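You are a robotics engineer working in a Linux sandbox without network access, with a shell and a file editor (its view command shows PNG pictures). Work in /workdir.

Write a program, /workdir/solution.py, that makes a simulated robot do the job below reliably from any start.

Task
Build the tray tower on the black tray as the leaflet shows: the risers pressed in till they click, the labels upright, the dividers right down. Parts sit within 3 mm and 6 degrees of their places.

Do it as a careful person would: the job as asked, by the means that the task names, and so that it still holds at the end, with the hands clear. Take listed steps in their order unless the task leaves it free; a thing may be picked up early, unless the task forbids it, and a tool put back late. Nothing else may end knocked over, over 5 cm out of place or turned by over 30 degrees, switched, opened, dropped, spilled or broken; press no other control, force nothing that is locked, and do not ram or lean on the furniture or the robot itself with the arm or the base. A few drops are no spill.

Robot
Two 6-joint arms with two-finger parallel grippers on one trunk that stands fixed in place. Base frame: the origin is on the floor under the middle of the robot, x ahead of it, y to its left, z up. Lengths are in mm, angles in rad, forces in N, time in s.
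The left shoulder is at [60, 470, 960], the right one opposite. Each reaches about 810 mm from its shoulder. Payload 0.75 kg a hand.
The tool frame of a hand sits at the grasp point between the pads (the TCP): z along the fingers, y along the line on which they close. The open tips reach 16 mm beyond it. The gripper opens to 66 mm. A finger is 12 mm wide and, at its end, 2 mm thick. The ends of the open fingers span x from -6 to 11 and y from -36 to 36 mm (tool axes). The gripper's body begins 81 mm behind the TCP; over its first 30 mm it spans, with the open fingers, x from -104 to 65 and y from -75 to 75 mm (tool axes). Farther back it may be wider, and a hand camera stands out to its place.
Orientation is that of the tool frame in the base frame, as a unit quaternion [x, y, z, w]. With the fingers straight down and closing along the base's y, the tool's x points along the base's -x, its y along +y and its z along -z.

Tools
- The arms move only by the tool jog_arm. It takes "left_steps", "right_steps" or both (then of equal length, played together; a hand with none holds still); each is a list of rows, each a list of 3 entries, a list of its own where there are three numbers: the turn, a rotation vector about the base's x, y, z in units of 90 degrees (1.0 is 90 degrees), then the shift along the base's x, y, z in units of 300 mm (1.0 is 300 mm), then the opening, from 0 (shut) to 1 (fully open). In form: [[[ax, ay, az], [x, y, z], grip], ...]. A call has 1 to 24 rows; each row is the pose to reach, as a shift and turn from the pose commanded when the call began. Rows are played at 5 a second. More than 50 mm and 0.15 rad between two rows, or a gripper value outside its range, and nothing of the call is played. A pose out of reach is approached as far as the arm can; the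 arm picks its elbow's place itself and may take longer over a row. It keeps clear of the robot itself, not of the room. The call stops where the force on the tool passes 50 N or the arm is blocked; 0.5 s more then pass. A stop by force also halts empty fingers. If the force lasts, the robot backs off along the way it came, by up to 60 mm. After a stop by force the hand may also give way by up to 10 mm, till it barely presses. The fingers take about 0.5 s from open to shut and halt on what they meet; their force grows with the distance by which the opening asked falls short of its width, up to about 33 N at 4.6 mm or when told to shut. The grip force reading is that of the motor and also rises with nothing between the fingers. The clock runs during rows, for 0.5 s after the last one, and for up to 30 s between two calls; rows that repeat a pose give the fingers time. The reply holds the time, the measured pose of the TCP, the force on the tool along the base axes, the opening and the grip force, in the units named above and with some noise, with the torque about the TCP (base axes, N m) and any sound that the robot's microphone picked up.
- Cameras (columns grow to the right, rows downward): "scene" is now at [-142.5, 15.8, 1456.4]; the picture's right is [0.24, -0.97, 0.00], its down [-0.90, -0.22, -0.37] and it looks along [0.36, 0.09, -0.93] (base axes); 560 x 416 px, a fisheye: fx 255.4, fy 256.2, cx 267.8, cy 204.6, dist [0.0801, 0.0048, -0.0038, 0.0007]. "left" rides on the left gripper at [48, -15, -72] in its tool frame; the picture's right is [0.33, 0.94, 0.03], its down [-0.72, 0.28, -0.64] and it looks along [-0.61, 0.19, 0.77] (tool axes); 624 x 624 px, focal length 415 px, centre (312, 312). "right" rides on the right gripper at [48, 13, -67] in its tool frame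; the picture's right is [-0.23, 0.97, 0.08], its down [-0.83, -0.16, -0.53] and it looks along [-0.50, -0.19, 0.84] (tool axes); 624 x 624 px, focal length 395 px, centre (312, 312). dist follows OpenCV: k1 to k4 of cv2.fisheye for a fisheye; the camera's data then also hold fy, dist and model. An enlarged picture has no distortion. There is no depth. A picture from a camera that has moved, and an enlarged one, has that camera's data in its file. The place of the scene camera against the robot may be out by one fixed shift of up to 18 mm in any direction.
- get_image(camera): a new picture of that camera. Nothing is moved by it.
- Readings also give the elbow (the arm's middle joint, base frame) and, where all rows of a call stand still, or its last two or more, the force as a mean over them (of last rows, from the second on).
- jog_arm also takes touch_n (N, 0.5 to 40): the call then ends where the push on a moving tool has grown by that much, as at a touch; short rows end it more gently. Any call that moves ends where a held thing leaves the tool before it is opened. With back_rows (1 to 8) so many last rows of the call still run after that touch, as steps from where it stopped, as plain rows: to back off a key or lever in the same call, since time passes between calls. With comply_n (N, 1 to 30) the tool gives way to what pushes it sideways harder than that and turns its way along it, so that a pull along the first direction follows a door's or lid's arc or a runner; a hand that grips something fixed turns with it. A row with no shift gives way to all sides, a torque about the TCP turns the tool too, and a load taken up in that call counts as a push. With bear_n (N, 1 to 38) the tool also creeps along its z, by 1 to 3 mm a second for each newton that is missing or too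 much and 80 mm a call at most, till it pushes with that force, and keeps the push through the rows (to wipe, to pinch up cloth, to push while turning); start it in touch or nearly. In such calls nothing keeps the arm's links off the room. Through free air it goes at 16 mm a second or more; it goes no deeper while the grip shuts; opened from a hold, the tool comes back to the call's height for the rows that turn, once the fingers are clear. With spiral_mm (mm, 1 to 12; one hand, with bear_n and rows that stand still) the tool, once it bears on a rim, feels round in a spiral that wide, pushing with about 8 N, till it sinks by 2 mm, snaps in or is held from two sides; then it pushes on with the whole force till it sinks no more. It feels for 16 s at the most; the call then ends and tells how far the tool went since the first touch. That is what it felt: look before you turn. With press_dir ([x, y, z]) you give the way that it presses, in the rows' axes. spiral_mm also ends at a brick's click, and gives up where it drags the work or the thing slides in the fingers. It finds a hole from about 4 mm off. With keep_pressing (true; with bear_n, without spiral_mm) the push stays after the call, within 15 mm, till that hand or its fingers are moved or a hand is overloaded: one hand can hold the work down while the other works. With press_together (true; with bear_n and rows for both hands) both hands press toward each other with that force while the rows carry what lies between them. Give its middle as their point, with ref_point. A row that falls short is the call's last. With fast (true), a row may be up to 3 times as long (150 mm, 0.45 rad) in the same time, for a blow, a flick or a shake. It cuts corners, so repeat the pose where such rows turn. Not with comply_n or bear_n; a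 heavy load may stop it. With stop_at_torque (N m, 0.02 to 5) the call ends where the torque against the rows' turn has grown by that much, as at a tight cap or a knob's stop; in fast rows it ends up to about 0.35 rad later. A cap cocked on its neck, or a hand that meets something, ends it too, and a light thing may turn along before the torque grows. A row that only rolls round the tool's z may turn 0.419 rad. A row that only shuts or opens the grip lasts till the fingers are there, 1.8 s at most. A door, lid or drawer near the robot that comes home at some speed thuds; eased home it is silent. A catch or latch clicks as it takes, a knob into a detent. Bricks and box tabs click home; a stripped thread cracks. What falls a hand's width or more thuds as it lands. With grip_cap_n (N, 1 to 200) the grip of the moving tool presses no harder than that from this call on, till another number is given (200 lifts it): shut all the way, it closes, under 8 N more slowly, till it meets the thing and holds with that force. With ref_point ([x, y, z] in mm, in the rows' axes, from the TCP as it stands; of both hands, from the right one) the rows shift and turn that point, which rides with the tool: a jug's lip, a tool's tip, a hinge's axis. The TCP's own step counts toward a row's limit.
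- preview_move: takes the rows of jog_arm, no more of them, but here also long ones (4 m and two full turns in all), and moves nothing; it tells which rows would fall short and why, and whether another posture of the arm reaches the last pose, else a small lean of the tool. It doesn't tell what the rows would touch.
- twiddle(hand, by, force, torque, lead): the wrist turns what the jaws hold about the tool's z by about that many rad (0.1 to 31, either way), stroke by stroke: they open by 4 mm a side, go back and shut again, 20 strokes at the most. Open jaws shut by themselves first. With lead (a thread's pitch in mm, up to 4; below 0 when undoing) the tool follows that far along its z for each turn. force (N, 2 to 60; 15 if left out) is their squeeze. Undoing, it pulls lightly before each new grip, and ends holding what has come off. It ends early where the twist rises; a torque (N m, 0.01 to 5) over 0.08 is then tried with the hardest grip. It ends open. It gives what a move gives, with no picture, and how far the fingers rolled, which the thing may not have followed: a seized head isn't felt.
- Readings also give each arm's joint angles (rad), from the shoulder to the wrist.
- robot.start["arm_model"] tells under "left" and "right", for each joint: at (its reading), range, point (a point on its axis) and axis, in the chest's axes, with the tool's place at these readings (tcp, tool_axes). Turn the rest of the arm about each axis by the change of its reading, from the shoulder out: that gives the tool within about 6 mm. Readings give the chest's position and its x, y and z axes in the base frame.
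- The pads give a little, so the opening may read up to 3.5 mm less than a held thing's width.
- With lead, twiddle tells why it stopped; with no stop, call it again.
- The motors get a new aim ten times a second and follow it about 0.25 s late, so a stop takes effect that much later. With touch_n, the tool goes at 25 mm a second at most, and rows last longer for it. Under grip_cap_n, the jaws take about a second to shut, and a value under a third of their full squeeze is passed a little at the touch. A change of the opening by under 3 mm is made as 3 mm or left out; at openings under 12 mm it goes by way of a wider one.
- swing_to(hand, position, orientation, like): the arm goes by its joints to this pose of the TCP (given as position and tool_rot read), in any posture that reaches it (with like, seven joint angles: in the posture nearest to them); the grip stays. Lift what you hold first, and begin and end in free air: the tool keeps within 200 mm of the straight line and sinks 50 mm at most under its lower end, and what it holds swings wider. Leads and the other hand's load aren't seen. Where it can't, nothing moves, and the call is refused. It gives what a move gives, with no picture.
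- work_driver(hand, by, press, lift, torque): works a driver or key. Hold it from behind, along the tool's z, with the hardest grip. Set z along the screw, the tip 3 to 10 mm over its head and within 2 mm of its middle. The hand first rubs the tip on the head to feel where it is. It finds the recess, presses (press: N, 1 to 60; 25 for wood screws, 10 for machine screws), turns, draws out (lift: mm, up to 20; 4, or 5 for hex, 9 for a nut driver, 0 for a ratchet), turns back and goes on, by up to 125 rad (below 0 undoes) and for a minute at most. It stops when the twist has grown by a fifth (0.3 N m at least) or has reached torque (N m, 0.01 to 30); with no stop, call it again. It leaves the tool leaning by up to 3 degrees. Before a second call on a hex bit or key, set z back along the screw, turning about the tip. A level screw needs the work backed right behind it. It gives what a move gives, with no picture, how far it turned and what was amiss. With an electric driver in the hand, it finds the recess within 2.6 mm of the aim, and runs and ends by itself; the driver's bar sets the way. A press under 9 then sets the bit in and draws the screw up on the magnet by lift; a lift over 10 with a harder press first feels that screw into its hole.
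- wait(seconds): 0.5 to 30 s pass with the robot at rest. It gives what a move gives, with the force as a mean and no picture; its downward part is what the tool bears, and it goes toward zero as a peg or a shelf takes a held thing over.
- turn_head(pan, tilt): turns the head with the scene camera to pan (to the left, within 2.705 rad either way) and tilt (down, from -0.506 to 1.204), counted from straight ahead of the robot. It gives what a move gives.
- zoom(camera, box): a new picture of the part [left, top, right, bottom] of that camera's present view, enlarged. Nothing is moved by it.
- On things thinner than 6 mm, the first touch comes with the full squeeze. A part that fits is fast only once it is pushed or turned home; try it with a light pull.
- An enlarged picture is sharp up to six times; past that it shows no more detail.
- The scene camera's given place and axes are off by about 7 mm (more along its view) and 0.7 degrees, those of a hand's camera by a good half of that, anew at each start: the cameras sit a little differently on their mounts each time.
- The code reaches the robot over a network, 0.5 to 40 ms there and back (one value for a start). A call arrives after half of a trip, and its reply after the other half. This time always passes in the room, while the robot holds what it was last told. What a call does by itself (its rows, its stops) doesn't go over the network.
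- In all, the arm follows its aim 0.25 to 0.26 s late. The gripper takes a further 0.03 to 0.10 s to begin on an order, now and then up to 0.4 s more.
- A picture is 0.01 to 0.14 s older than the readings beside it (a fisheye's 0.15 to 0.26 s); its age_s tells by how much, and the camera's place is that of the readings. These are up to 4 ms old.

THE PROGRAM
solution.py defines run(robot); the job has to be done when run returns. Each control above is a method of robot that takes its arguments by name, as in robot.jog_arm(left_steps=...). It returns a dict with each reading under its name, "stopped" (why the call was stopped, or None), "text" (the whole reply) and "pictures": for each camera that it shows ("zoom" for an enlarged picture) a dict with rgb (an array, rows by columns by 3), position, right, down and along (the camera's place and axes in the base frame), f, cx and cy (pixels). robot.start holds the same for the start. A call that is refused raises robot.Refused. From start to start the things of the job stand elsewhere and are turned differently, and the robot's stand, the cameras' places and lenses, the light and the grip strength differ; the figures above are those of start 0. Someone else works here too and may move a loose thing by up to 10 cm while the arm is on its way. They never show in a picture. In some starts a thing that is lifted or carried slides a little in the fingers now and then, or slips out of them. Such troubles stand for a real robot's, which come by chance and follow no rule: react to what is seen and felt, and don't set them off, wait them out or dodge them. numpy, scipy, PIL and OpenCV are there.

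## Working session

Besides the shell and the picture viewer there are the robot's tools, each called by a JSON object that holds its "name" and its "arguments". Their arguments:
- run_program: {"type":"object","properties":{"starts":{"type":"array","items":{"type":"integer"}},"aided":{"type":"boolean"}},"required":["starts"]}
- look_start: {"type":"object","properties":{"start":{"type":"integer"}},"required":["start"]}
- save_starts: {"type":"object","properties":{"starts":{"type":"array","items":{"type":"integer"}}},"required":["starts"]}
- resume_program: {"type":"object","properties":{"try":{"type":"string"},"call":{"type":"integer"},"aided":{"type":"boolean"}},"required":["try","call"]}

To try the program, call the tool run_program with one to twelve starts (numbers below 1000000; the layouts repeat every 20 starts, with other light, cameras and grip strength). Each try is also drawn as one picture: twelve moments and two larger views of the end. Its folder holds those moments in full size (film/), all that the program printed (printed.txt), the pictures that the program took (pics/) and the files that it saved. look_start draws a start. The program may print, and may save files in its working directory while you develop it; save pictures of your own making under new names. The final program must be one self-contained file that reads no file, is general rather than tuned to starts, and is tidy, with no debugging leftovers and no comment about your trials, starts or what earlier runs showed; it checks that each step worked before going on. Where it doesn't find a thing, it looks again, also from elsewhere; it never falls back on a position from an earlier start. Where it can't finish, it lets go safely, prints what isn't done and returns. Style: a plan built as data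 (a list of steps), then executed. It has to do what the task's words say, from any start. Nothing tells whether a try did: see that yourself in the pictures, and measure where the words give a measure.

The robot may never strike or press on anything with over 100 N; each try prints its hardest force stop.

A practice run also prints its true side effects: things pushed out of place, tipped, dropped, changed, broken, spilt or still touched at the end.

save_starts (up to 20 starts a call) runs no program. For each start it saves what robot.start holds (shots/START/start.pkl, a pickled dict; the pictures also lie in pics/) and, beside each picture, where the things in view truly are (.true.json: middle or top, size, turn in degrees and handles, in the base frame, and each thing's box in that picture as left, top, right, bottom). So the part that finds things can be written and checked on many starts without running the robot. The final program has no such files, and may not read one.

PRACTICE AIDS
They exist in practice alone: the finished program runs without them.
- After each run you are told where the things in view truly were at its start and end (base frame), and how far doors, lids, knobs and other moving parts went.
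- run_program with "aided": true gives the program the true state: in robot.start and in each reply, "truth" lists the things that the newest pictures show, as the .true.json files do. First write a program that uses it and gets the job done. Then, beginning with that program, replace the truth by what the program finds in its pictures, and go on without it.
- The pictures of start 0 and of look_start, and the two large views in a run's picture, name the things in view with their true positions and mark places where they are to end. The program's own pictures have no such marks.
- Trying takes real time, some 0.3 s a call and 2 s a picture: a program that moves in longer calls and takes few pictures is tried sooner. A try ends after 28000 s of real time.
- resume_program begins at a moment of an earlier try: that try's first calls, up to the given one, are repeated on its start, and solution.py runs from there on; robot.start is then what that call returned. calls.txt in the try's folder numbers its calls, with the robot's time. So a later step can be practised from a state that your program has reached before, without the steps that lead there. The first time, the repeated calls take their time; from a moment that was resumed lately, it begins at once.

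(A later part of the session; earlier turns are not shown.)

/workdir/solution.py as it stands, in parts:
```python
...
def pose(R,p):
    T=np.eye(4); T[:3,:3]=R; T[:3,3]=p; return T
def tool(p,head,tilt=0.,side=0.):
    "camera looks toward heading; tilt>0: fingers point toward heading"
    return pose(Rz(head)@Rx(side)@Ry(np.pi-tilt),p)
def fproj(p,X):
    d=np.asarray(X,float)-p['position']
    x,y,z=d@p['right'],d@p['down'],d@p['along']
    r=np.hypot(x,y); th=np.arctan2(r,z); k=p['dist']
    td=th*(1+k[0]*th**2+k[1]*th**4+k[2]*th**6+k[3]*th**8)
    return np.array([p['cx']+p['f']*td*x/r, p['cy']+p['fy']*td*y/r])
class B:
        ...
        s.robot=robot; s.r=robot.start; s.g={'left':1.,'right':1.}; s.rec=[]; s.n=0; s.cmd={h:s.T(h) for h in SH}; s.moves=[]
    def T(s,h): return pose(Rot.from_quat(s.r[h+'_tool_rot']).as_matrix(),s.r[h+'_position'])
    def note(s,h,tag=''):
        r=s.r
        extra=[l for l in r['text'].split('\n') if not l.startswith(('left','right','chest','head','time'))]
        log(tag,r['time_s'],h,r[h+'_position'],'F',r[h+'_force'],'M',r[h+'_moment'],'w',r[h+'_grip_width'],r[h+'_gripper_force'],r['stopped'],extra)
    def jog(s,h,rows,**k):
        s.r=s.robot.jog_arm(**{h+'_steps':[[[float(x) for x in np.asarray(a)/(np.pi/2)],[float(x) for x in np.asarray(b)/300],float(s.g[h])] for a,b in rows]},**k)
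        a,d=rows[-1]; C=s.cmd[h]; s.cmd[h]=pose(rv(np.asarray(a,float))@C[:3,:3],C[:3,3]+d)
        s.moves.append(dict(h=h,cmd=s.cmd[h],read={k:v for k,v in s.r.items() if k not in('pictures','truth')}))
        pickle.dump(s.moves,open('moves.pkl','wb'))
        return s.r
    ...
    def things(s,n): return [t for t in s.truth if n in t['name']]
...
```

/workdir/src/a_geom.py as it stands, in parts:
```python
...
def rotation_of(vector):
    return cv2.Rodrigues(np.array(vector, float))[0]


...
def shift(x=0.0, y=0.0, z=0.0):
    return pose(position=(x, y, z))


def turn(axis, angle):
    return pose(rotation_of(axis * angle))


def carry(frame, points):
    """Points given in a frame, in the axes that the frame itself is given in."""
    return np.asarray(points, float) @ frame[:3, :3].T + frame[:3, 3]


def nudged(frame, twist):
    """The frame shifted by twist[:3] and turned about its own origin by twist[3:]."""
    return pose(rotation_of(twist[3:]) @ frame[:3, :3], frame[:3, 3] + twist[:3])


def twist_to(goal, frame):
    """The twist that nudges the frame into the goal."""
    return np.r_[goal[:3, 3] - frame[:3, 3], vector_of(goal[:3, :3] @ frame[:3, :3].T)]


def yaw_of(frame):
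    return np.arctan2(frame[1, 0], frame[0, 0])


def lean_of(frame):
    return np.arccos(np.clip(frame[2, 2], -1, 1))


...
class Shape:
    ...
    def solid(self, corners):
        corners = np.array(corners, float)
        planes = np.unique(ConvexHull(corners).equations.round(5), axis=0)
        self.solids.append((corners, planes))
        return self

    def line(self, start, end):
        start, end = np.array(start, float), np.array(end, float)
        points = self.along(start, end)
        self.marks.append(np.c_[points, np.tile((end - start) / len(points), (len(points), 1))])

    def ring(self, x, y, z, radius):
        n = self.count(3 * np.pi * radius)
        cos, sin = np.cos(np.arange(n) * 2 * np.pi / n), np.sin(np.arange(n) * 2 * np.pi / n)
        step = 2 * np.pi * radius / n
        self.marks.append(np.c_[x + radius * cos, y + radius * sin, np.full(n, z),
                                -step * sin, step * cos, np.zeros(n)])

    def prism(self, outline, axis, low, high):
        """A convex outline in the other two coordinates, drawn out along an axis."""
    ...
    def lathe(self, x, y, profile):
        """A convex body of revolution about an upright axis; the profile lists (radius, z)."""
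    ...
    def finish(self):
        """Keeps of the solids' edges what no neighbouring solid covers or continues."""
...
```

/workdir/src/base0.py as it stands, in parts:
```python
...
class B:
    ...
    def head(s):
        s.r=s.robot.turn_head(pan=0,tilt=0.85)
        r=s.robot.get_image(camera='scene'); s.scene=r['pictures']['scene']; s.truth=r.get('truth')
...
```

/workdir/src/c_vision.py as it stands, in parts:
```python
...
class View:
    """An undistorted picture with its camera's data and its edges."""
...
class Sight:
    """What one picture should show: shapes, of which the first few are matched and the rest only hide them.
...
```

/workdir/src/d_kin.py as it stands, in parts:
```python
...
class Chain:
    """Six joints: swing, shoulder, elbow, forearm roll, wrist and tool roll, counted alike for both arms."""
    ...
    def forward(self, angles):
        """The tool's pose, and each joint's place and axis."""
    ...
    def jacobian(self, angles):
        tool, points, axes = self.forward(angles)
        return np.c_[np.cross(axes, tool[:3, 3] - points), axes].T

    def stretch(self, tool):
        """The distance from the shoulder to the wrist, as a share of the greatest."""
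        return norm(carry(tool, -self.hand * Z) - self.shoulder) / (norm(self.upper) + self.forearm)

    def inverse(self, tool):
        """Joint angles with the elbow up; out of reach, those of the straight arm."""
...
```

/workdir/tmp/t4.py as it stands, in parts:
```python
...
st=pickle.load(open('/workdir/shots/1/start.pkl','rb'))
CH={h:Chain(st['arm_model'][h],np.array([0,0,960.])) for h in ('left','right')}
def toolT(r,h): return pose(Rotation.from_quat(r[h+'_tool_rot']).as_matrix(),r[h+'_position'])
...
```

View /workdir/tmp/b.png

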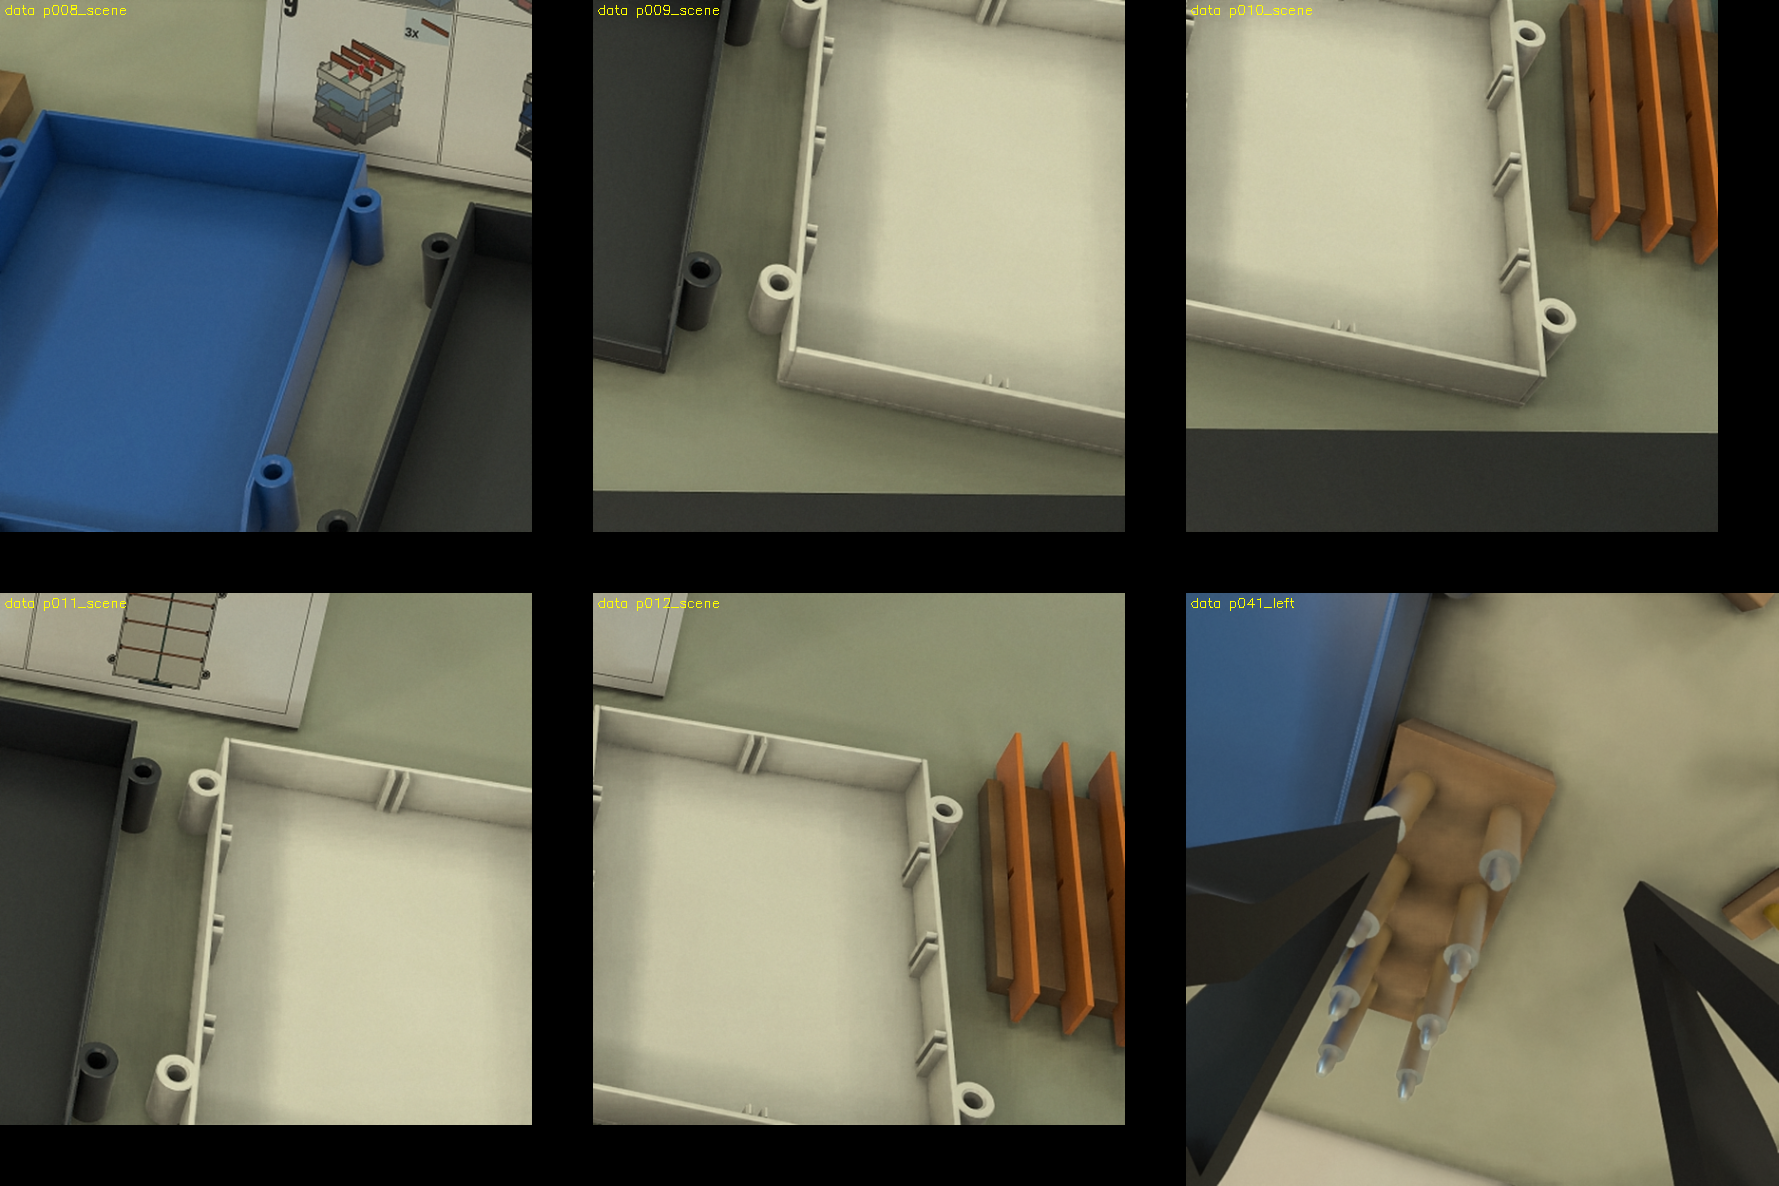

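```bash
cd /workdir; df -h . | tail -1; cat > src/b_shapes.py <<'E'


# ---------------------------------------------------------------------------
# The kit and the robot as shapes. The kit's common scale is measured at run time.
# A part's origin is the middle of its foot; x runs along its length, for a tray from front to back.
# ---------------------------------------------------------------------------

HALF_LENGTH, HALF_WIDTH, WALL, FLOOR = 118.0, 88.0, 2.7, 3.0
MEMO_HEIGHT, FRONT_HEIGHT, PEN_HEIGHT = 39.1, 17.2, 31.1
SOCKETS = [(x, y) for x in (85.1, -85.1) for y in (-94.55, 94.55)]
NOTCHES = (56.07, 0.0, -56.07)
PLATE_HEIGHT, PLATE_HALF = 28.0, 1.5
RISER_LENGTH, RISER_RADIUS, PIN_RADIUS, LOWER_SHOULDER, UPPER_SHOULDER = 75.0, 6.5, 3.5, 18.7, 65.0
RACK_HEIGHT = 26.0
RACK_HOLES = [(x, y) for x in (-60.0, -20.0, 20.0, 60.0) for y in (-18.0, 18.0)]


def with_sockets(shape, height):
    for x, y in SOCKETS:
        shape.lathe(x, y, [(8.95, 0), (8.95, height)])
        for z, radius in ((0, 8.95), (height, 8.95), (height - 1, 4.0)):
            shape.ring(x, y, z, radius)
    return shape.finish()


def memo_tray(material):
    shape, front, back = Shape(material), -HALF_LENGTH, HALF_LENGTH
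    shape.box(front, back, -HALF_WIDTH, HALF_WIDTH, 0, FLOOR)
    shape.box(back - WALL, back, -HALF_WIDTH, HALF_WIDTH, FLOOR, MEMO_HEIGHT)
    shape.box(front, front + WALL, WALL - HALF_WIDTH, HALF_WIDTH - WALL, FLOOR, FRONT_HEIGHT)
    shape.box(front - 7, front, -34, 34, 0, FLOOR)
    flank = [(front, FLOOR), (back - WALL, FLOOR), (back - WALL, MEMO_HEIGHT),
             (front + 22.3, MEMO_HEIGHT), (front, FRONT_HEIGHT)]
    for side in (-1, 1):
        shape.prism(flank, 1, side * HALF_WIDTH, side * (HALF_WIDTH - WALL))
        shape.box(front - 3.95, front, side * 30.6, side * 34, FLOOR, 17.5)
        shape.box(front - 7, front - 3.95, side * 24.1, side * 34, FLOOR, 16.3)
    return with_sockets(shape, MEMO_HEIGHT)


def pen_tray():
    shape, length, width = Shape("white"), HALF_LENGTH - WALL, HALF_WIDTH - WALL
    shape.box(-HALF_LENGTH, HALF_LENGTH, -HALF_WIDTH, HALF_WIDTH, 0, FLOOR)
    for side in (-1, 1):
        shape.box(side * HALF_LENGTH, side * length, -HALF_WIDTH, HALF_WIDTH, FLOOR, PEN_HEIGHT)
        shape.box(-length, length, side * HALF_WIDTH, side * width, FLOOR, PEN_HEIGHT)
        for cheek in (-1, 1):
            rib = np.array([(1.85, FLOOR), (5.1, FLOOR), (5.1, 30.2), (3.35, 30.2), (1.85, 26.2)]) * (cheek, 1)
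            shape.prism(rib, 0, side * length, side * (length - 5.15))
            for x in NOTCHES:
                shape.prism(rib + (x, 0), 1, side * width, side * (width - 5.15))
    return with_sockets(shape, PEN_HEIGHT)


def plate(material, length, notches=(), web=(0, PLATE_HEIGHT)):
    """An upright plate; of each notch only the web between two heights is left."""
    shape = Shape(material)
    ends = [-length / 2] + [x + side * 1.85 for x in sorted(notches) for side in (-1, 1)] + [length / 2]
    for i, (start, end) in enumerate(zip(ends, ends[1:])):
        shape.box(start, end, -PLATE_HALF, PLATE_HALF, *(web if i % 2 else (0, PLATE_HEIGHT)))
    return shape.finish()


def riser():
    shape = Shape("steel")
    shape.lathe(0, 0, [(1.0, 0), (PIN_RADIUS, 5), (PIN_RADIUS, LOWER_SHOULDER)])
    shape.lathe(0, 0, [(RISER_RADIUS, LOWER_SHOULDER), (RISER_RADIUS, UPPER_SHOULDER)])
    shape.lathe(0, 0, [(PIN_RADIUS, UPPER_SHOULDER), (PIN_RADIUS, RISER_LENGTH - 5), (1.0, RISER_LENGTH)])
    for z in (LOWER_SHOULDER, UPPER_SHOULDER):
        shape.ring(0, 0, z, RISER_RADIUS)
    return shape.finish()


def block(length, width, height):
    return Shape("wood").box(-length / 2, length / 2, -width / 2, width / 2, 0, height).finish()


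def finger_edges(side):
    """The edges that a hand camera sees of a finger whose tip lies at y = 0 of the tool."""
    shape = Shape("black")
    near_tip, far_tip, near_nail, far_nail, far_root, near_root, back, window, far_sill, near_sill = np.array([
        (10.65, -0.06, 15.2), (0.61, -0.06, 14.79), (10.36, 1.61, 15.72), (0.61, 1.61, 14.79),
        (-21.42, 6.11, -45), (22.05, 6.11, -45), (16.39, 15.2, -15),
        (4.2, 1.84, -2.35), (-11.27, 6.11, -45), (12.41, 6.11, -45)]) * (1, side, 1)
    for start, end in ((near_tip, far_tip), (near_tip, near_nail), (far_tip, far_root), (near_nail, back),
                       (near_tip, near_root), (window, far_sill), (window, near_sill)):
        shape.line(start, end)
    return shape.solid([near_tip, far_tip, near_nail, far_nail, far_root, near_root, back,
                        far_root + (0, side * 8, 0), near_root + (-3, side * 16, 0)]).finish()


def finger(side):
    shape = Shape("robot")
    shape.solid([(x, side * y, 16.4) for x in (0, 11.2) for y in (-0.4, 2)]
                + [(x, side * y, -60) for x in (-28, 26) for y in (7, 37)])
    shape.solid([(x, side * y, z) for x, z in ((18, -20), (30, -36), (30, -85), (-20, -85)) for y in (6, 34)])
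    return shape.finish()


def palm():
    shape = Shape("robot").box(-30, 35, -62, 62, -115, -81).box(-32, 32, -34, 34, -225, -115)
    return shape.box(-104, -30, -28, 28, -135, -81).box(30, 68, -32, 32, -110, -76).finish()
E
cat > src/e_world.py <<'E'


# ---------------------------------------------------------------------------
# What is believed about the room: a tree of poses with one joint Gaussian over their errors
# ---------------------------------------------------------------------------

def doubt(x=0.0, y=0.0, z=0.0, roll=0.0, pitch=0.0, yaw=0.0):
    """Standard deviations of a pose, given in mm and degrees."""
    return np.array([x, y, z, roll * DEG, pitch * DEG, yaw * DEG])


def all_round(mm, degrees):
    return doubt(mm, mm, mm, degrees, degrees, degrees)


def flat(mm, degrees):
    return doubt(mm, mm, yaw=degrees)


def lever(arm):
    """Maps a twist about one point to the same twist about a point that lies the arm away from it."""
    return np.block([[np.eye(3), np.cross(np.eye(3), arm).T], [np.zeros((3, 3)), np.eye(3)]])


class Node:
    """A pose against a parent's, with six unknowns: a twist in the parent's axes."""

    def __init__(self, world, parent, local, sigma=doubt(), shape=None, name=""):
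        self.world, self.shape, self.name = world, shape, name
        self.span = world.enlist(self)
        self.put(parent, local, sigma)

    @property
    def scale(self):
        return 1.0

    def frame(self):
        if self.parent is None:
            return self.local
        return self.parent.frame() @ pose(self.local[:3, :3], self.local[:3, 3] * self.parent.scale)

    def sized(self, frame=None):
        """The map from the shape's own measures to the room, where it is or with its origin at a frame."""
        return (self.frame() if frame is None else frame) * (self.scale, self.scale, self.scale, 1)

    def put(self, parent, local, sigma):
        self.parent, self.local = parent, local
        self.world.covariance[self.span] = self.world.covariance[:, self.span] = 0
        self.loosen(sigma)

    def attach(self, parent, sigma=doubt(), frame=None):
        """Hands the node on to another parent, where it is or at a frame in the room."""
        local = inv(parent.frame()) @ (self.frame() if frame is None else frame)
        self.put(parent, pose(local[:3, :3], local[:3, 3] / parent.scale), sigma)

    def loosen(self, sigma, pivot=None):
        """Allows for a move of that size, turning about a point of the parent or its own origin."""
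        spread = np.diag(sigma) if pivot is None else lever(self.local[:3, 3] - pivot) * sigma
        self.world.covariance[self.span, self.span] += spread @ spread.T

    def correct(self, step):
        self.local = nudged(self.local, np.r_[step[:3] / (self.parent.scale if self.parent else 1), step[3:]])

    def influence(self, point):
        """The twist about a point of the room that each of the six unknowns brings about."""
        axes = self.parent.frame()[:3, :3] if self.parent else np.eye(3)
        return lever(point - self.frame()[:3, 3]) @ np.kron(np.eye(2), axes)

    def lineage(self):
        return [self] + (self.parent.lineage() if self.parent else [])

    def motion(self, point):
        """The same for all unknowns, of which the first is the kit's relative scale."""
        out = np.zeros((6, len(self.world.covariance)))
        for node in self.lineage():
            out[:, node.span] = node.influence(point)
            if isinstance(node.parent, Thing):
                out[:3, 0] += node.frame()[:3, 3] - node.parent.frame()[:3, 3]
        return out


class Thing(Node):
    """A piece of the kit."""

    @property
    def scale(self):
        return self.world.scale

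    def middle(self):
        return carry(self.sized(), (self.shape.low + self.shape.high) / 2)


class Joints(Node):
    """An arm's tool against its base; the six unknowns are the errors of the joint readings."""

    def __init__(self, world, parent, chain, angles):
        self.chain, self.angles, self.offsets = chain, angles, np.zeros(6)
        super().__init__(world, parent, chain.forward(angles)[0], np.array([1.3, 0.7, 0.7, 3.5, 2.8, 2.8]) * DEG)

    def correct(self, step):
        self.offsets = self.offsets + step
        self.local = self.chain.forward(self.angles + self.offsets)[0]

    def influence(self, point):
        return super().influence(point) @ self.chain.jacobian(self.angles + self.offsets)


class World:
    def __init__(self):
        self.scale, self.covariance, self.nodes = 1.0, np.array([[0.06 ** 2]]), []

    def enlist(self, node):
        self.nodes.append(node)
        self.covariance = np.pad(self.covariance, (0, 6))
        return slice(len(self.covariance) - 6, len(self.covariance))

    def bodies(self):
        return [node for node in self.nodes if node.shape and node.parent]

    def correct(self, step):
        self.scale *= 1 + step[0]
        for node in self.nodes:
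            node.correct(step[node.span])

    def snapshot(self):
        return self.scale, self.covariance.copy(), [dict(vars(node)) for node in self.nodes]

    def restore(self, snapshot):
        self.scale, self.covariance = snapshot[0], snapshot[1].copy()
        for node, state in zip(self.nodes, snapshot[2]):
            vars(node).update(state)


class Look:
    """Things fitted to shots, each a view and its camera's node. Nothing is believed till it is accepted."""
    UNITS = np.array([1, 1, 1, 60, 60, 60])

    def __init__(self, world, shots, things, tries=1500, hiding=None):
        self.world, self.things = world, things
        bodies = things + [body for body in (world.bodies() if hiding is None else hiding) if body not in things]
        slopes = np.array([[self.slope(camera, thing) for thing in things] for _, camera in shots])
        weighed = (slopes * self.UNITS[:, None]).reshape(-1, slopes.shape[-1])
        variances, axes = np.linalg.eigh(weighed @ world.covariance @ weighed.T)
        kept = variances >= min(0.03 ** 2, variances.max())
        self.gain = world.covariance @ weighed.T @ axes[:, kept] / np.sqrt(variances[kept])
        sights = [Sight(view, [body.shape for body in bodies],
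                        self.arranger([inv(camera.frame()) @ body.sized() for body in bodies], slope @ self.gain),
                        len(things)) for (view, camera), slope in zip(shots, slopes)]
        self.fit = Fit(sights, kept.sum(), tries)

    @staticmethod
    def slope(camera, thing):
        """How the thing seems to move before the camera with each unknown."""
        eye, place = camera.frame(), thing.frame()[:3, 3]
        out = thing.motion(place) - camera.motion(place)
        if isinstance(thing, Thing):
            out[:3, 0] -= place - eye[:3, 3]
        return np.kron(np.eye(2), eye[:3, :3].T) @ out

    @staticmethod
    def arranger(frames, twists):
        return lambda x: [nudged(frame, twist) for frame, twist in zip(frames, twists @ x)] + frames[len(twists):]

    def tally(self, thing):
        """How many pixels of the thing's edges should show, and the share of them that does."""
        index = self.things.index(thing)
        seen = sum(sight.weight[sight.owner == index].sum() for sight in self.fit.sights)
        found = sum(sight.weight[(sight.owner == index) & sight.found].sum() for sight in self.fit.sights)
        return seen, found / max(seen, 1.0)

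    def follow(self):
        """Moves the belief to the fit without growing any surer."""
        self.world.correct(self.gain @ self.fit.x)

    def accept(self):
        self.follow()
        self.world.covariance -= self.gain @ (np.eye(len(self.fit.x)) - self.fit.covariance) @ self.gain.T
E
cat > src/f_arm.py <<'E'


# ---------------------------------------------------------------------------
# The arms and the cameras
# ---------------------------------------------------------------------------

FULL_OPENING = 66.0
PINCH = np.array([5.0, 0.0, 11.0])      # where the toed-in pads hold, in the tool's axes
FINGERS, FINGER_EDGES, PALM = [finger(1), finger(-1)], [finger_edges(1), finger_edges(-1)], palm()


class Arm:
    STICTION = np.array([3.0, 12.0, 6.0, 2.0, 3.0, 3.0]) / 1000     # how far a joint trails its aim
    STIFFNESS = np.array([43.0, 265.0, 227.0, 78.0, 37.0, 10.0]) * 1000
    PLAY = all_round(0.45, 0.14)

    def __init__(self, robot, world, name):
        self.robot, self.world, self.name, self.reply = robot, world, name, robot.start
        self.side = 1 if name == "left" else -1
        self.chain = Chain(robot.start["arm_model"][name], np.array(robot.start["chest position"]))
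        self.aim, self.opening, self.held = self.chain.inverse(self.reading()), FULL_OPENING, None
        self.base = Node(world, None, pose())
        self.base.loosen(doubt(6, 4, 3, 0.3, 0.3, 0.1), self.chain.shoulder)
        self.joints = Joints(world, self.base, self.chain, self.aim)
        self.hand = Node(world, self.joints, pose(), self.PLAY, PALM)
        self.fingers = [Node(world, self.hand, pose(), shape=shape) for shape in FINGERS]
        self.mount = Node(world, self.hand, pose(), all_round(3.5, 0.25))
        self.camera = Node(world, self.mount, pose())
        self.note(robot.start)

    def read(self, what):
        return np.array(self.reply[f"{self.name}_{what}"])

    def reading(self):
        return pose(Rotation.from_quat(self.read("tool_rot")).as_matrix(), self.read("position"))

    @property
    def angles(self):
        return self.joints.angles

    def note(self, reply):
        """Takes in new readings. What was learnt of the hand's play fades as the arm moves on."""
        self.reply = reply
        angles = self.chain.inverse(self.reading())
        kept = np.exp(-norm(angles - self.angles) / 0.6)
        self.joints.angles = angles
        self.joints.correct(np.zeros(6))
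        self.hand.local = nudged(pose(), kept * twist_to(self.hand.local, pose()))
        self.world.covariance[self.hand.span] *= kept
        self.world.covariance[:, self.hand.span] *= kept
        self.hand.loosen(self.PLAY * np.sqrt(1 - kept ** 2))
        for node, side in zip(self.fingers, (1, -1)):
            node.local = shift(y=side * self.read("grip_width") / 2)

    def tool_at(self, angles):
        return self.base.frame() @ self.chain.forward(angles + self.joints.offsets)[0] @ self.hand.local

    def solve(self, tool):
        """The joint readings at which the tool truly has that pose."""
        return self.chain.inverse(inv(self.base.frame()) @ tool @ inv(self.hand.local)) - self.joints.offsets

    def send(self, aims, **options):
        """Plays aims for the joints, one to a row."""
        for first in range(0, len(aims), 24):
            start, batch = self.chain.forward(self.aim)[0], aims[first:first + 24]
            twists = [twist_to(self.chain.forward(aim)[0], start) for aim in batch]
            rows = [[(t[3:] / (90 * DEG)).tolist(), (t[:3] / 300).tolist(), self.opening / FULL_OPENING]
                    for t in twists]
            self.note(self.robot.jog_arm(**{f"{self.name}_steps": rows}, **options))
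            self.aim = self.angles if self.reply["stopped"] else batch[-1]
            if self.reply["stopped"]:
                break

    def ramp(self, start, end, stride):
        """Aims from one to another, with the tool going at most a stride of mm to a row."""
        steps = [self.chain.jacobian(start + share * (end - start)) @ (end - start) for share in (0, 0.25, 0.5, 0.75, 1)]
        rows = max(max(norm(step[:3]) / stride, norm(step[3:]) / min(0.13, stride / 150)) for step in steps)
        return list(np.linspace(start, end, int(rows) + 2)[1:])

    def follow(self, path, stride=35.0, rest=1):
        """Goes through free air by way of joint angles, leading each joint by its stiction."""
        aims, last, lead = [self.aim], self.angles, np.clip(self.aim - self.angles, -self.STICTION, self.STICTION)
        for angles in path:
            before, last = last, angles
            lead = np.where(abs(angles - before) > 0.0008, np.sign(angles - before) * self.STICTION, lead)
            aims += self.ramp(aims[-1], angles + lead, stride)
        self.send(aims[1:] + aims[-1:] * rest)
        dragged = (self.angles - before) * np.sign(lead) > 0.002
        self.aim = self.angles + np.where(dragged, lead, np.clip(self.aim - self.angles, -self.STICTION, self.STICTION))

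    def settle(self, tool, points, tolerance=0.6, tries=5):
        """Brings the tool so near a pose that the given points of it are at most the tolerance off sideways."""
        for attempt in range(tries + 1):
            miss = norm((carry(self.hand.frame(), points) - carry(tool, points)) * (1, 1, 0.4), axis=-1).max()
            if miss < tolerance or attempt == tries:
                return miss
            self.follow([self.solve(tool)], stride=10.0)

    def grip(self, opening, **options):
        self.opening = float(opening)
        self.send([self.aim] * 3, **options)

    def shoot(self):
        view = View(self.robot.get_image(camera=self.name)["pictures"][self.name])
        self.camera.local = inv(self.reading()) @ view.stated
        return view, self.camera

    def find_fingers(self):
        """Learns from a picture of the fingers where the camera sits on the hand."""
        for node, shape in zip(self.fingers, FINGER_EDGES):
            node.shape = shape
            node.put(self.hand, node.local, doubt(0.1, 0.2, 0.1))
        look = Look(self.world, [self.shoot()], self.fingers, hiding=[])
        if look.fit.support > 0.55:
            look.accept()
        for node, shape in zip(self.fingers, FINGERS):
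            node.shape = shape
        return look.fit.support > 0.55


class Head:
    def __init__(self, robot, world):
        self.robot = robot
        robot.turn_head(pan=0.0, tilt=0.85)
        self.lens = robot.get_image(camera="scene")["pictures"]["scene"]
        self.stated = View(self.lens).stated
        self.camera = Node(world, None, self.stated, all_round(9, 0.5))

    def shoot(self, points, margin=6):
        """An enlarged picture that holds these points of the room."""
        x, y, z = carry(inv(self.camera.frame()), points).T
        angle = np.arctan2(np.hypot(x, y), z)
        radius = angle * np.polyval(np.r_[self.lens["dist"][::-1], 1], angle ** 2) / np.hypot(x, y)
        pixels = np.c_[self.lens["cx"] + self.lens["f"] * radius * x, self.lens["cy"] + self.lens["fy"] * radius * y]
        size = np.array(self.lens["rgb"].shape[1::-1])
        half = np.clip(np.ptp(pixels, axis=0).max() / 2 + margin, 42, size.min() / 2 - 1)
        middle = np.clip((pixels.min(0) + pixels.max(0)) / 2, half, size - half)
        box = [int(edge) for edge in np.r_[middle - half, middle + half]]
        return View(self.robot.zoom(camera="scene", box=box)["pictures"]["zoom"]), self.camera
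E
cat > build.sh <<'E'
#!/bin/bash
# usage: build.sh [extra files...]   (no args = final build)
cd /workdir; cat src/[a-y]_*.py "$@" > solution.py; python -m py_compile solution.py && wc -l solution.py
E
chmod +x build.sh
```

```text
/dev/vda        252G  2.5G   79G   4% /
```

```bash
cd /workdir; cat > src/z_dev.py <<'E'

# ======================= DEV =======================
import pickle, time, os, traceback
np.set_printoptions(precision=2,suppress=True,linewidth=220)
LOG=open('log.txt','w')
def log(*a): print(*a,file=LOG,flush=True)
class Spy:
    def __init__(s,r): s.r=r; s.start=r.start; s.Refused=r.Refused; s.truth=r.start.get('truth'); s.n=0; s.t=0
    def __getattr__(s,k):
        def f(**a):
            s.n+=1; o=getattr(s.r,k)(**a)
            if o.get('pictures') and o.get('truth'): s.truth=o['truth']
            s.t=o.get('time_s',s.t)
            if k not in('zoom','get_image'):
                extra=[l for l in o['text'].split('\n') if not l.startswith(('left_','right_','chest','head','time'))]
                if o['stopped'] or any('played' not in l or 'ound' in l for l in extra): log('   !',s.n,s.t,k,o['stopped'],extra)
            return o
        return f
def overlay(s,k=1.5,gam=0.7,text=''):
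    im=np.uint8(255*(s.view.rgb[:,:,::-1]/255.)**gam); k=k*624/im.shape[0]
    im=cv2.resize(im,None,fx=k,fy=k,interpolation=cv2.INTER_CUBIC)
    for p,f,o in zip(s.pixels,s.found,s.outline):
        cv2.circle(im,tuple(np.int32(((p+.5)*k-.5)*16)),14,((0,255,0) if o else (0,255,255)) if f else (0,0,255),-1,cv2.LINE_AA,4)
    cv2.putText(im,text,(4,20),0,0.7,(255,0,255),2)
    return im
NL=[0]
def dump(world,shots,tag,things=()):
    NL[0]+=1; name=f'L{NL[0]:03d}_{tag}'; N=world.nodes
    st=[{k:(N.index(v) if isinstance(v,Node) else v) for k,v in vars(n).items() if k not in('world','shape') and not (isinstance(v,(list,tuple)) and any(isinstance(u,Node) for u in v))}|{'cls':type(n).__name__,'sid':SID(n.shape)} for n in N]
    sh=[dict(png=cv2.imencode('.png',v.rgb)[1],f=v.focal,centre=v.centre,stated=v.stated,cam=N.index(c)) for v,c in shots]
    pickle.dump(dict(scale=world.scale,cov=np.float32(world.covariance),nodes=st,shots=sh,things=[N.index(t) for t in things],truth=SPY[0].truth),open(name+'.pkl','wb'))
    return name
def SID(s): return None if s is None else (s.material,len(s.solids),tuple(s.low.round(0)),tuple(s.high.round(0)))
SPY=[None]
_init=Look.__init__
def _look(self,world,shots,things,*a,**k):
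    name=dump(world,shots,(things[0].name or 'finger').replace(' ','_'),things); t=time.time()
    _init(self,world,shots,things,*a,**k)
    txt=' '.join(f'{t.name}:{self.tally(t)[0]:.0f}/{self.tally(t)[1]:.2f}' for t in things)
    log('  ',name,SPY[0].n,f'k={len(self.fit.x)} |x|={norm(self.fit.x):.1f}',txt,f'{time.time()-t:.1f}s')
    for i,s in enumerate(self.fit.sights): cv2.imwrite(f'{name}_{i}.jpg',overlay(s,text=name+' '+txt))
Look.__init__=_look
E
cat > exp/common.py <<'E'
def tool(p,head,tilt=0.,flip=False):
    R=(turn(Z,head)@turn(Y,np.pi-tilt)@turn(Z,np.pi*flip))[:3,:3]; return pose(R,np.array(p)-R@PINCH)
def say(a,tag=''):
    log(tag,SPY[0].n,SPY[0].t,a.name,'tcp',a.hand.frame()[:3,3],'lag',((a.aim-a.angles)*1000).round(0),'F',a.read('force'),'M',a.read('moment'),'w',a.read('grip_width'),a.read('gripper_force'))
def line(a,T,stride=25,rest=1):
    C=a.hand.frame(); t=twist_to(T,C); n=int(max(norm(t[:3])/30,norm(t[3:])/.3))+1
    a.follow([a.solve(nudged(C,t*(i+1)/n)) for i in range(n)],stride,rest)
def go(a,T,up=0):
    if up: line(a,shift(z=up)@a.hand.frame(),rest=0)
    a.follow([a.solve(T)],rest=2)
class E:
    def __init__(s,robot):
        SPY[0]=s.robot=robot=Spy(robot); s.w=w=World(); s.L,s.R=s.arms=[Arm(robot,w,n) for n in('left','right')]
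        for a in s.arms: line(a,shift(z=70)@a.hand.frame(),rest=0); s.park(a)
        s.head=Head(robot,w); tr=robot.truth
        s.table=Node(w,None,shift(z=tr[0]['foot_top_z'][0]),doubt(z=5)); w.scale=max(tr[0]['size'])/242.3; w.covariance[0,0]=.02**2
        def mk(t,shape,name,dy=0,sg=flat(3,1)): return Thing(w,s.table,shift(*t['centre'][:2],0 if 'y' in name else t['foot_top_z'][0]-tr[0]['foot_top_z'][0])@turn(Z,(t['yaw']+dy)*DEG),sg,shape,name)
        s.black,s.blue,s.pen=s.trays=[mk(tr[0],memo_tray('black'),'black tray',90),mk(tr[1],memo_tray('blue'),'blue tray',90),mk(tr[2],pen_tray(),'pen tray',90)]
        sg=doubt(2,2,1,2,2,1.5)
        s.labels=[mk(t,plate(m,60),m+' label',0,sg) for t,m in zip(tr[3:5],('green','red'))]
        s.long=mk(tr[5],plate('teal',228.5,NOTCHES,(0,20)),'long',0,sg); s.shorts=[mk(t,plate('orange',168.5,[0],(20,28)),'short',0,sg) for t in tr[6:9]]
        RS=riser(); s.risers=[mk(t,RS,'riser',0,doubt(2,2,1,1,1)) for t in tr[9:16]]
        for t in s.trays: s.see([s.zoom([t])],[t],twice=True)
    def zoom(s,things): return s.head.shoot(np.concatenate([carry(t.sized(),t.shape.corners) for t in things]))
    def park(s,a): go(a,tool([200,a.side*720,1080],a.side*.9,.3))
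    def see(s,shots,things,twice=False,need=.55):
        l=Look(s.w,shots,things,tries=4000 if twice else 1500)
        if twice and l.fit.support>.4: l.follow(); l=Look(s.w,shots,things,tries=0)
        if l.fit.support>need: l.accept()
        else: log('   rejected')
        return l
    def bearing(s,a,p): return np.arctan2(*(np.array(p)-a.chain.shoulder)[1::-1])
    def calib(s,a):
        t=max(s.trays,key=lambda t:a.side*t.middle()[1]); c=t.middle(); b=s.bearing(a,c)
        for i,(h,ti,d) in enumerate(((0,0,200),(1.3,-.3,130),(-1.3,-.2,150))):
            T=tool(c,b+h,ti); T[:3,3]=c-T[:3,:3]@np.array([-.42,0,.9])*d
            while a.chain.stretch(T)>.97: T=shift(-10*np.cos(b),-10*np.sin(b))@T
            go(a,T)
            if i==0: a.grip(25); a.find_fingers(); a.grip(66); a.find_fingers()
            s.see([a.shoot()],[t,s.black] if i else [t],twice=True)
        log('calib',a.name,a.joints.offsets/DEG,a.mount.local[:3,3],'scale',s.w.scale,np.sqrt(s.w.covariance[0,0]),max(s.robot.truth[0]['size'])/242.3)
    def tru(s,t,key):
        s.zoom([t]); c=[u for u in s.robot.truth if key in u['name']]; u=min(c,key=lambda u:norm(u['centre']-t.middle())); k=s.robot.truth[0]
        log('TRUE',t.name,u['centre'],u['yaw'],u['tilt'],u['foot_top_z'],'| est',t.middle(),round(yaw_of(t.frame())/DEG,1),round(lean_of(t.frame())/DEG,1),'| first',k['centre'],k['yaw'],k['foot_top_z'],'black est',s.black.middle())
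E
cat > exp/e3.py <<'E'
def run(robot):
    e=E(robot); w=e.w; a=e.L
    e.calib(e.R); e.park(e.R); e.calib(a)
    r=min(e.risers,key=lambda r:norm(r.middle()-a.chain.shoulder))
    b=e.bearing(a,r.middle()); G=lambda: tool(carry(r.sized(),[0,0,50]),b)
    a.opening=32; go(a,shift(z=70)@G(),30); e.see([a.shoot()],e.risers,need=.3)
    line(a,shift(z=35)@G()); e.see([a.shoot(),e.zoom([r])],[r],need=.3)
    line(a,G(),10); log('settle',a.settle(G(),[PINCH])); e.see([a.shoot(),e.zoom([r])],[r],need=.3); e.tru(r,'riser')
    a.grip(0); say(a,'gripped'); r.attach(a.hand); r.loosen(doubt(1,1,1,2,2),PINCH); e.see([a.shoot()],[r],need=.3)
    for i in range(3): line(a,shift(z=10)@a.hand.frame(),5); say(a,'lift')
    line(a,shift(z=70)@a.hand.frame()); r.loosen(doubt(1,1,1,2,2),PINCH); e.see([a.shoot(),e.zoom([r])],[r],need=.3); e.tru(r,'riser'); log('local',r.local)
    p=np.array([350,30,e.table.frame()[2,3]+160]); go(a,tool(p,e.bearing(a,p)))
    for h,t in ((1.2,.9),(1.6,.6)):
        T=tool(p,h,t); T[:3,3]=r.middle()-T[:3,:3]@np.array([-25,0,55]); go(e.R,T); r.loosen(doubt(1,1,1,2,2),PINCH); e.see([e.R.shoot(),a.shoot(),e.zoom([r])],[r],need=.3)
    e.park(e.R)
    seat=lambda h: e.black.frame()@shift(*np.array([-85.1,94.55,MEMO_HEIGHT])*w.scale+[0,0,h])
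    def goal(h):
        S=seat(h); T=tool(S[:3,3],e.bearing(a,S[:3,3])); F=T@r.local; T=pose(rotation_of(np.cross(F[:3,2],Z)))@T; T[:3,3]+=S[:3,3]-(T@r.local)[:3,3]; return T
    go(a,goal(50)); e.see([a.shoot(),e.zoom([r,e.black])],[e.black,r]); line(a,goal(5),15)
    for i in range(2):
        log('settle',a.settle(goal(5),[r.local[:3,3]])); e.see([a.shoot(),e.zoom([r])],[e.black,r]); log('off',(inv(seat(0))@r.frame())[:3,2:].T)
    e.tru(r,'riser')
    for h in (0,-4,-8,-12,-16,-20,-24):
        a.send(a.ramp(a.aim,a.solve(goal(h))+np.sign(a.solve(goal(h))-a.solve(goal(h+20)))*a.STICTION*[0,1,1,0,1,0],4)); say(a,f'down {h}'); log('    off',(inv(seat(0))@r.frame())[:3,3])
    e.tru(r,'riser'); dump(w,[a.shoot(),e.zoom([r])],'in')
    base=a.aim.copy()
    for F in (4,8,12,16,20,25,30,35):
        t=base+a.chain.jacobian(a.angles).T@np.array([0,0,-F,0,0,0])/a.STIFFNESS
        a.send(a.ramp(a.aim,t,5)+[t]*2); say(a,f'press {F}'); log('    off',(inv(seat(0))@r.frame())[:3,3])
        if 'click' in a.reply['text'] or a.reply['stopped']: break
    log(a.reply['text'])
    e.tru(r,'riser'); a.send(a.ramp(a.aim,a.angles,8)); say(a,'eased'); dump(w,[a.shoot(),e.zoom([r])],'in')
    a.grip(32); r.attach(e.black,all_round(2,2)); line(a,shift(z=50)@a.hand.frame()); e.black.loosen(flat(2,1)); e.see([a.shoot(),e.zoom([r])],[e.black,r]); e.tru(r,'riser'); log(r.local)
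E
./build.sh src/z_dev.py exp/common.py exp/e3.py
```

```text
1019 solution.py
```

{"name": "run_program", "arguments": {"starts": [1,14], "aided": true}}

```text
start 1: the program crashed; ended at 16 s after 8 calls; force stops 0; side effects: none; picture: runs/009_start1/film.png
truly, at the start (base frame, mm): memo tray middle [411.0, -52.0, 775.0], turned -104.0 degrees; memo tray middle [485.0, 182.0, 775.0], turned -100.0 degrees; pen tray middle [368.0, -285.0, 771.0], turned -103.0 degrees; label plate middle [423.0, 409.0, 775.0], turned 65.0 degrees; label plate middle [384.0, 427.0, 775.0], turned 65.0 degrees; long divider middle [382.0, -511.0, 775.0], turned -15.0 degrees; short divider middle [389.0, -486.0, 775.0], turned -15.0 degrees; short divider middle [402.0, -437.0, 775.0], turned -15.0 degrees; short divider middle [395.0, -461.0, 775.0], turned -15.0 degrees; tray riser middle [541.0, 358.0, 802.0], turned 8.0 degrees; tray riser middle [583.0, 349.0, 802.0], turned 149.0 degrees; tray riser middle [625.0, 340.0, 802.0], turned 2.0 degrees; tray riser middle [666.0, 331.0, 802.0], turned -6.0 degrees; tray riser middle [533.0, 319.0, 802.0], turned -95.0 degrees; tray riser middle [574.0, 310.0, 802.0], turned -7.0 degrees; tray riser middle [616.0, 300.0, 802.0], turned 41.0 degrees
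truly, at the end (base frame, mm): memo tray middle [411.0, -52.0, 775.0], turned -104.0 degrees; memo tray middle [485.0, 182.0, 775.0], turned -100.0 degrees; pen tray middle [368.0, -285.0, 771.0], turned -103.0 degrees; label plate middle [423.0, 409.0, 775.0], turned 65.0 degrees; label plate middle [384.0, 427.0, 775.0], turned 65.0 degrees; long divider middle [382.0, -511.0, 775.0], turned -15.0 degrees; short divider middle [389.0, -486.0, 775.0], turned -15.0 degrees; short divider middle [402.0, -437.0, 775.0], turned -15.0 degrees; short divider middle [395.0, -461.0, 775.0], turned -15.0 degrees; tray riser middle [541.0, 358.0, 802.0], turned 8.0 degrees; tray riser middle [583.0, 349.0, 802.0], turned 149.0 degrees; tray riser middle [625.0, 340.0, 802.0], turned 2.0 degrees; tray riser middle [666.0, 331.0, 802.0], turned -6.0 degrees; tray riser middle [533.0, 319.0, 802.0], turned -95.0 degrees; tray riser middle [574.0, 310.0, 802.0], turned -7.0 degrees; tray riser middle [616.0, 300.0, 802.0], turned 41.0 degrees
Traceback (most recent call last):
  File "solution.py", line 988, in run
    e=E(robot); w=e.w; a=e.L
  File "solution.py", line 965, in __init__
    for t in s.trays: s.see([s.zoom([t])],[t],twice=True)
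                      ~~~~~^^^^^^^^^^^^^^^^^^^^^^^^^^^^^^
  File "solution.py", line 969, in see
    l=Look(s.w,shots,things,tries=4000 if twice else 1500)
  File "solution.py", line 937, in _look
    name=dump(world,shots,(things[0].name or 'finger').replace(' ','_'),things); t=time.time()
  File "solution.py", line 931, in dump
    pickle.dump(dict(scale=world.scale,cov=np.float32(world.covariance),nodes=st,shots=sh,things=[N.index(t) for t in things],truth=SPY[0].truth),open(name+'.pkl','wb'))
    ~~~~~~~~~~~^^^^^^^^^^^^^^^^^^^^^^^^^^^^^^^^^^^^^^^^^^^^^^^^^^^^^^^^^^^^^^^^^^^^^^^^^^^^^^^^^^^^^^^^^^^^^^^^^^^^^^^^^^^^^^^^^^^^^^^^^^^^^^^^^^^^^^^^^^^^^^^^^^^^^^^^^^
_pickle.PicklingError: Can't pickle <class '<run_path>.Chain'>: import of module '<run_path>' failed

start 14: the program crashed; ended at 15 s after 8 calls; force stops 0; side effects: none; picture: runs/009_start14/film.png
truly, at the start (base frame, mm): memo tray middle [447.0, 15.0, 775.0], turned -81.0 degrees; memo tray middle [507.0, 258.0, 775.0], turned -82.0 degrees; pen tray middle [484.0, -232.0, 771.0], turned -84.0 degrees; label plate middle [361.0, 456.0, 775.0], turned 118.0 degrees; label plate middle [397.0, 475.0, 775.0], turned 118.0 degrees; long divider middle [656.0, -377.0, 775.0], turned -174.0 degrees; short divider middle [660.0, -425.0, 775.0], turned 6.0 degrees; short divider middle [658.0, -401.0, 775.0], turned 6.0 degrees; short divider middle [653.0, -353.0, 775.0], turned -174.0 degrees; tray riser middle [478.0, 459.0, 800.0], turned 97.0 degrees; tray riser middle [518.0, 464.0, 800.0], turned 32.0 degrees; tray riser middle [558.0, 469.0, 800.0], turned -82.0 degrees; tray riser middle [598.0, 473.0, 800.0], turned -93.0 degrees; tray riser middle [483.0, 421.0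, 800.0], turned 97.0 degrees; tray riser middle [523.0, 426.0, 800.0], turned 157.0 degrees; tray riser middle [563.0, 431.0, 800.0], turned -146.0 degrees
truly, at the end (base frame, mm): memo tray middle [447.0, 15.0, 775.0], turned -81.0 degrees; memo tray middle [507.0, 258.0, 775.0], turned -82.0 degrees; pen tray middle [484.0, -232.0, 771.0], turned -84.0 degrees; label plate middle [361.0, 456.0, 775.0], turned 118.0 degrees; label plate middle [397.0, 475.0, 775.0], turned 118.0 degrees; long divider middle [656.0, -377.0, 775.0], turned -174.0 degrees; short divider middle [660.0, -425.0, 775.0], turned 6.0 degrees; short divider middle [658.0, -401.0, 775.0], turned 6.0 degrees; short divider middle [653.0, -353.0, 775.0], turned -174.0 degrees; tray riser middle [478.0, 459.0, 800.0], turned 97.0 degrees; tray riser middle [518.0, 464.0, 800.0], turned 32.0 degrees; tray riser middle [558.0, 469.0, 800.0], turned -82.0 degrees; tray riser middle [598.0, 473.0, 800.0], turned -93.0 degrees; tray riser middle [483.0, 421.0, 800.0], turned 97.0 degrees; tray riser middle [523.0, 426.0, 800.0], turned 157.0 degrees; tray riser middle [563.0, 431.0, 800.0], turned -146.0 degrees
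Traceback (most recent call last):
  File "solution.py", line 988, in run
    e=E(robot); w=e.w; a=e.L
  File "solution.py", line 965, in __init__
    for t in s.trays: s.see([s.zoom([t])],[t],twice=True)
                      ~~~~~^^^^^^^^^^^^^^^^^^^^^^^^^^^^^^
  File "solution.py", line 969, in see
    l=Look(s.w,shots,things,tries=4000 if twice else 1500)
  File "solution.py", line 937, in _look
    name=dump(world,shots,(things[0].name or 'finger').replace(' ','_'),things); t=time.time()
  File "solution.py", line 931, in dump
    pickle.dump(dict(scale=world.scale,cov=np.float32(world.covariance),nodes=st,shots=sh,things=[N.index(t) for t in things],truth=SPY[0].truth),open(name+'.pkl','wb'))
    ~~~~~~~~~~~^^^^^^^^^^^^^^^^^^^^^^^^^^^^^^^^^^^^^^^^^^^^^^^^^^^^^^^^^^^^^^^^^^^^^^^^^^^^^^^^^^^^^^^^^^^^^^^^^^^^^^^^^^^^^^^^^^^^^^^^^^^^^^^^^^^^^^^^^^^^^^^^^^^^^^^^^^
_pickle.PicklingError: Can't pickle <class '<run_path>.Chain'>: import of module '<run_path>' failed
```

```bash
cd /workdir; sed -i "s/if k not in('world','shape') and/if k not in('world','shape','chain','kind') and/" src/z_dev.py; sed -i 's/for y in (-18.0, 18.0)/for y in (-18.9, 18.9)/' src/b_shapes.py; ./build.sh src/z_dev.py exp/common.py exp/e3.py
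```

```text
1019 solution.py
```

{"name": "run_program", "arguments": {"starts": [1], "aided": true}}

```text
start 1: the program ran to its end; ended at 127 s after 110 calls; force stops 0; side effects: the hand isn't clear of tw riser0; picture: runs/010_start1/film.png
truly, at the start (base frame, mm): memo tray middle [411.0, -52.0, 775.0], turned -104.0 degrees; memo tray middle [485.0, 182.0, 775.0], turned -100.0 degrees; pen tray middle [368.0, -285.0, 771.0], turned -103.0 degrees; label plate middle [423.0, 409.0, 775.0], turned 65.0 degrees; label plate middle [384.0, 427.0, 775.0], turned 65.0 degrees; long divider middle [382.0, -511.0, 775.0], turned -15.0 degrees; short divider middle [389.0, -486.0, 775.0], turned -15.0 degrees; short divider middle [402.0, -437.0, 775.0], turned -15.0 degrees; short divider middle [395.0, -461.0, 775.0], turned -15.0 degrees; tray riser middle [541.0, 358.0, 802.0], turned 8.0 degrees; tray riser middle [583.0, 349.0, 802.0], turned 149.0 degrees; tray riser middle [625.0, 340.0, 802.0], turned 2.0 degrees; tray riser middle [666.0, 331.0, 802.0], turned -6.0 degrees; tray riser middle [533.0, 319.0, 802.0], turned -95.0 degrees; tray riser middle [574.0, 310.0, 802.0], turned -7.0 degrees; tray riser middle [616.0, 300.0, 802.0], turned 41.0 degrees
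truly, at the end (base frame, mm): memo tray middle [411.0, -52.0, 775.0], turned -104.0 degrees; memo tray middle [485.0, 182.0, 775.0], turned -100.0 degrees; pen tray middle [368.0, -285.0, 771.0], turned -103.0 degrees; label plate middle [423.0, 409.0, 775.0], turned 65.0 degrees; label plate middle [384.0, 427.0, 775.0], turned 65.0 degrees; long divider middle [382.0, -511.0, 775.0], turned -15.0 degrees; short divider middle [389.0, -486.0, 775.0], turned -15.0 degrees; short divider middle [402.0, -437.0, 775.0], turned -15.0 degrees; short divider middle [395.0, -461.0, 775.0], turned -15.0 degrees; tray riser middle [349.0, 67.0, 817.0], turned -36.0 degrees; label holder middle [404.0, 418.0, 761.0], turned -115.0 degrees; leaflet middle [685.0, -91.0, 886.0], turned -103.0 degrees; riser holder middle [599.0, 325.0, 767.0], turned -102.0 degrees
```

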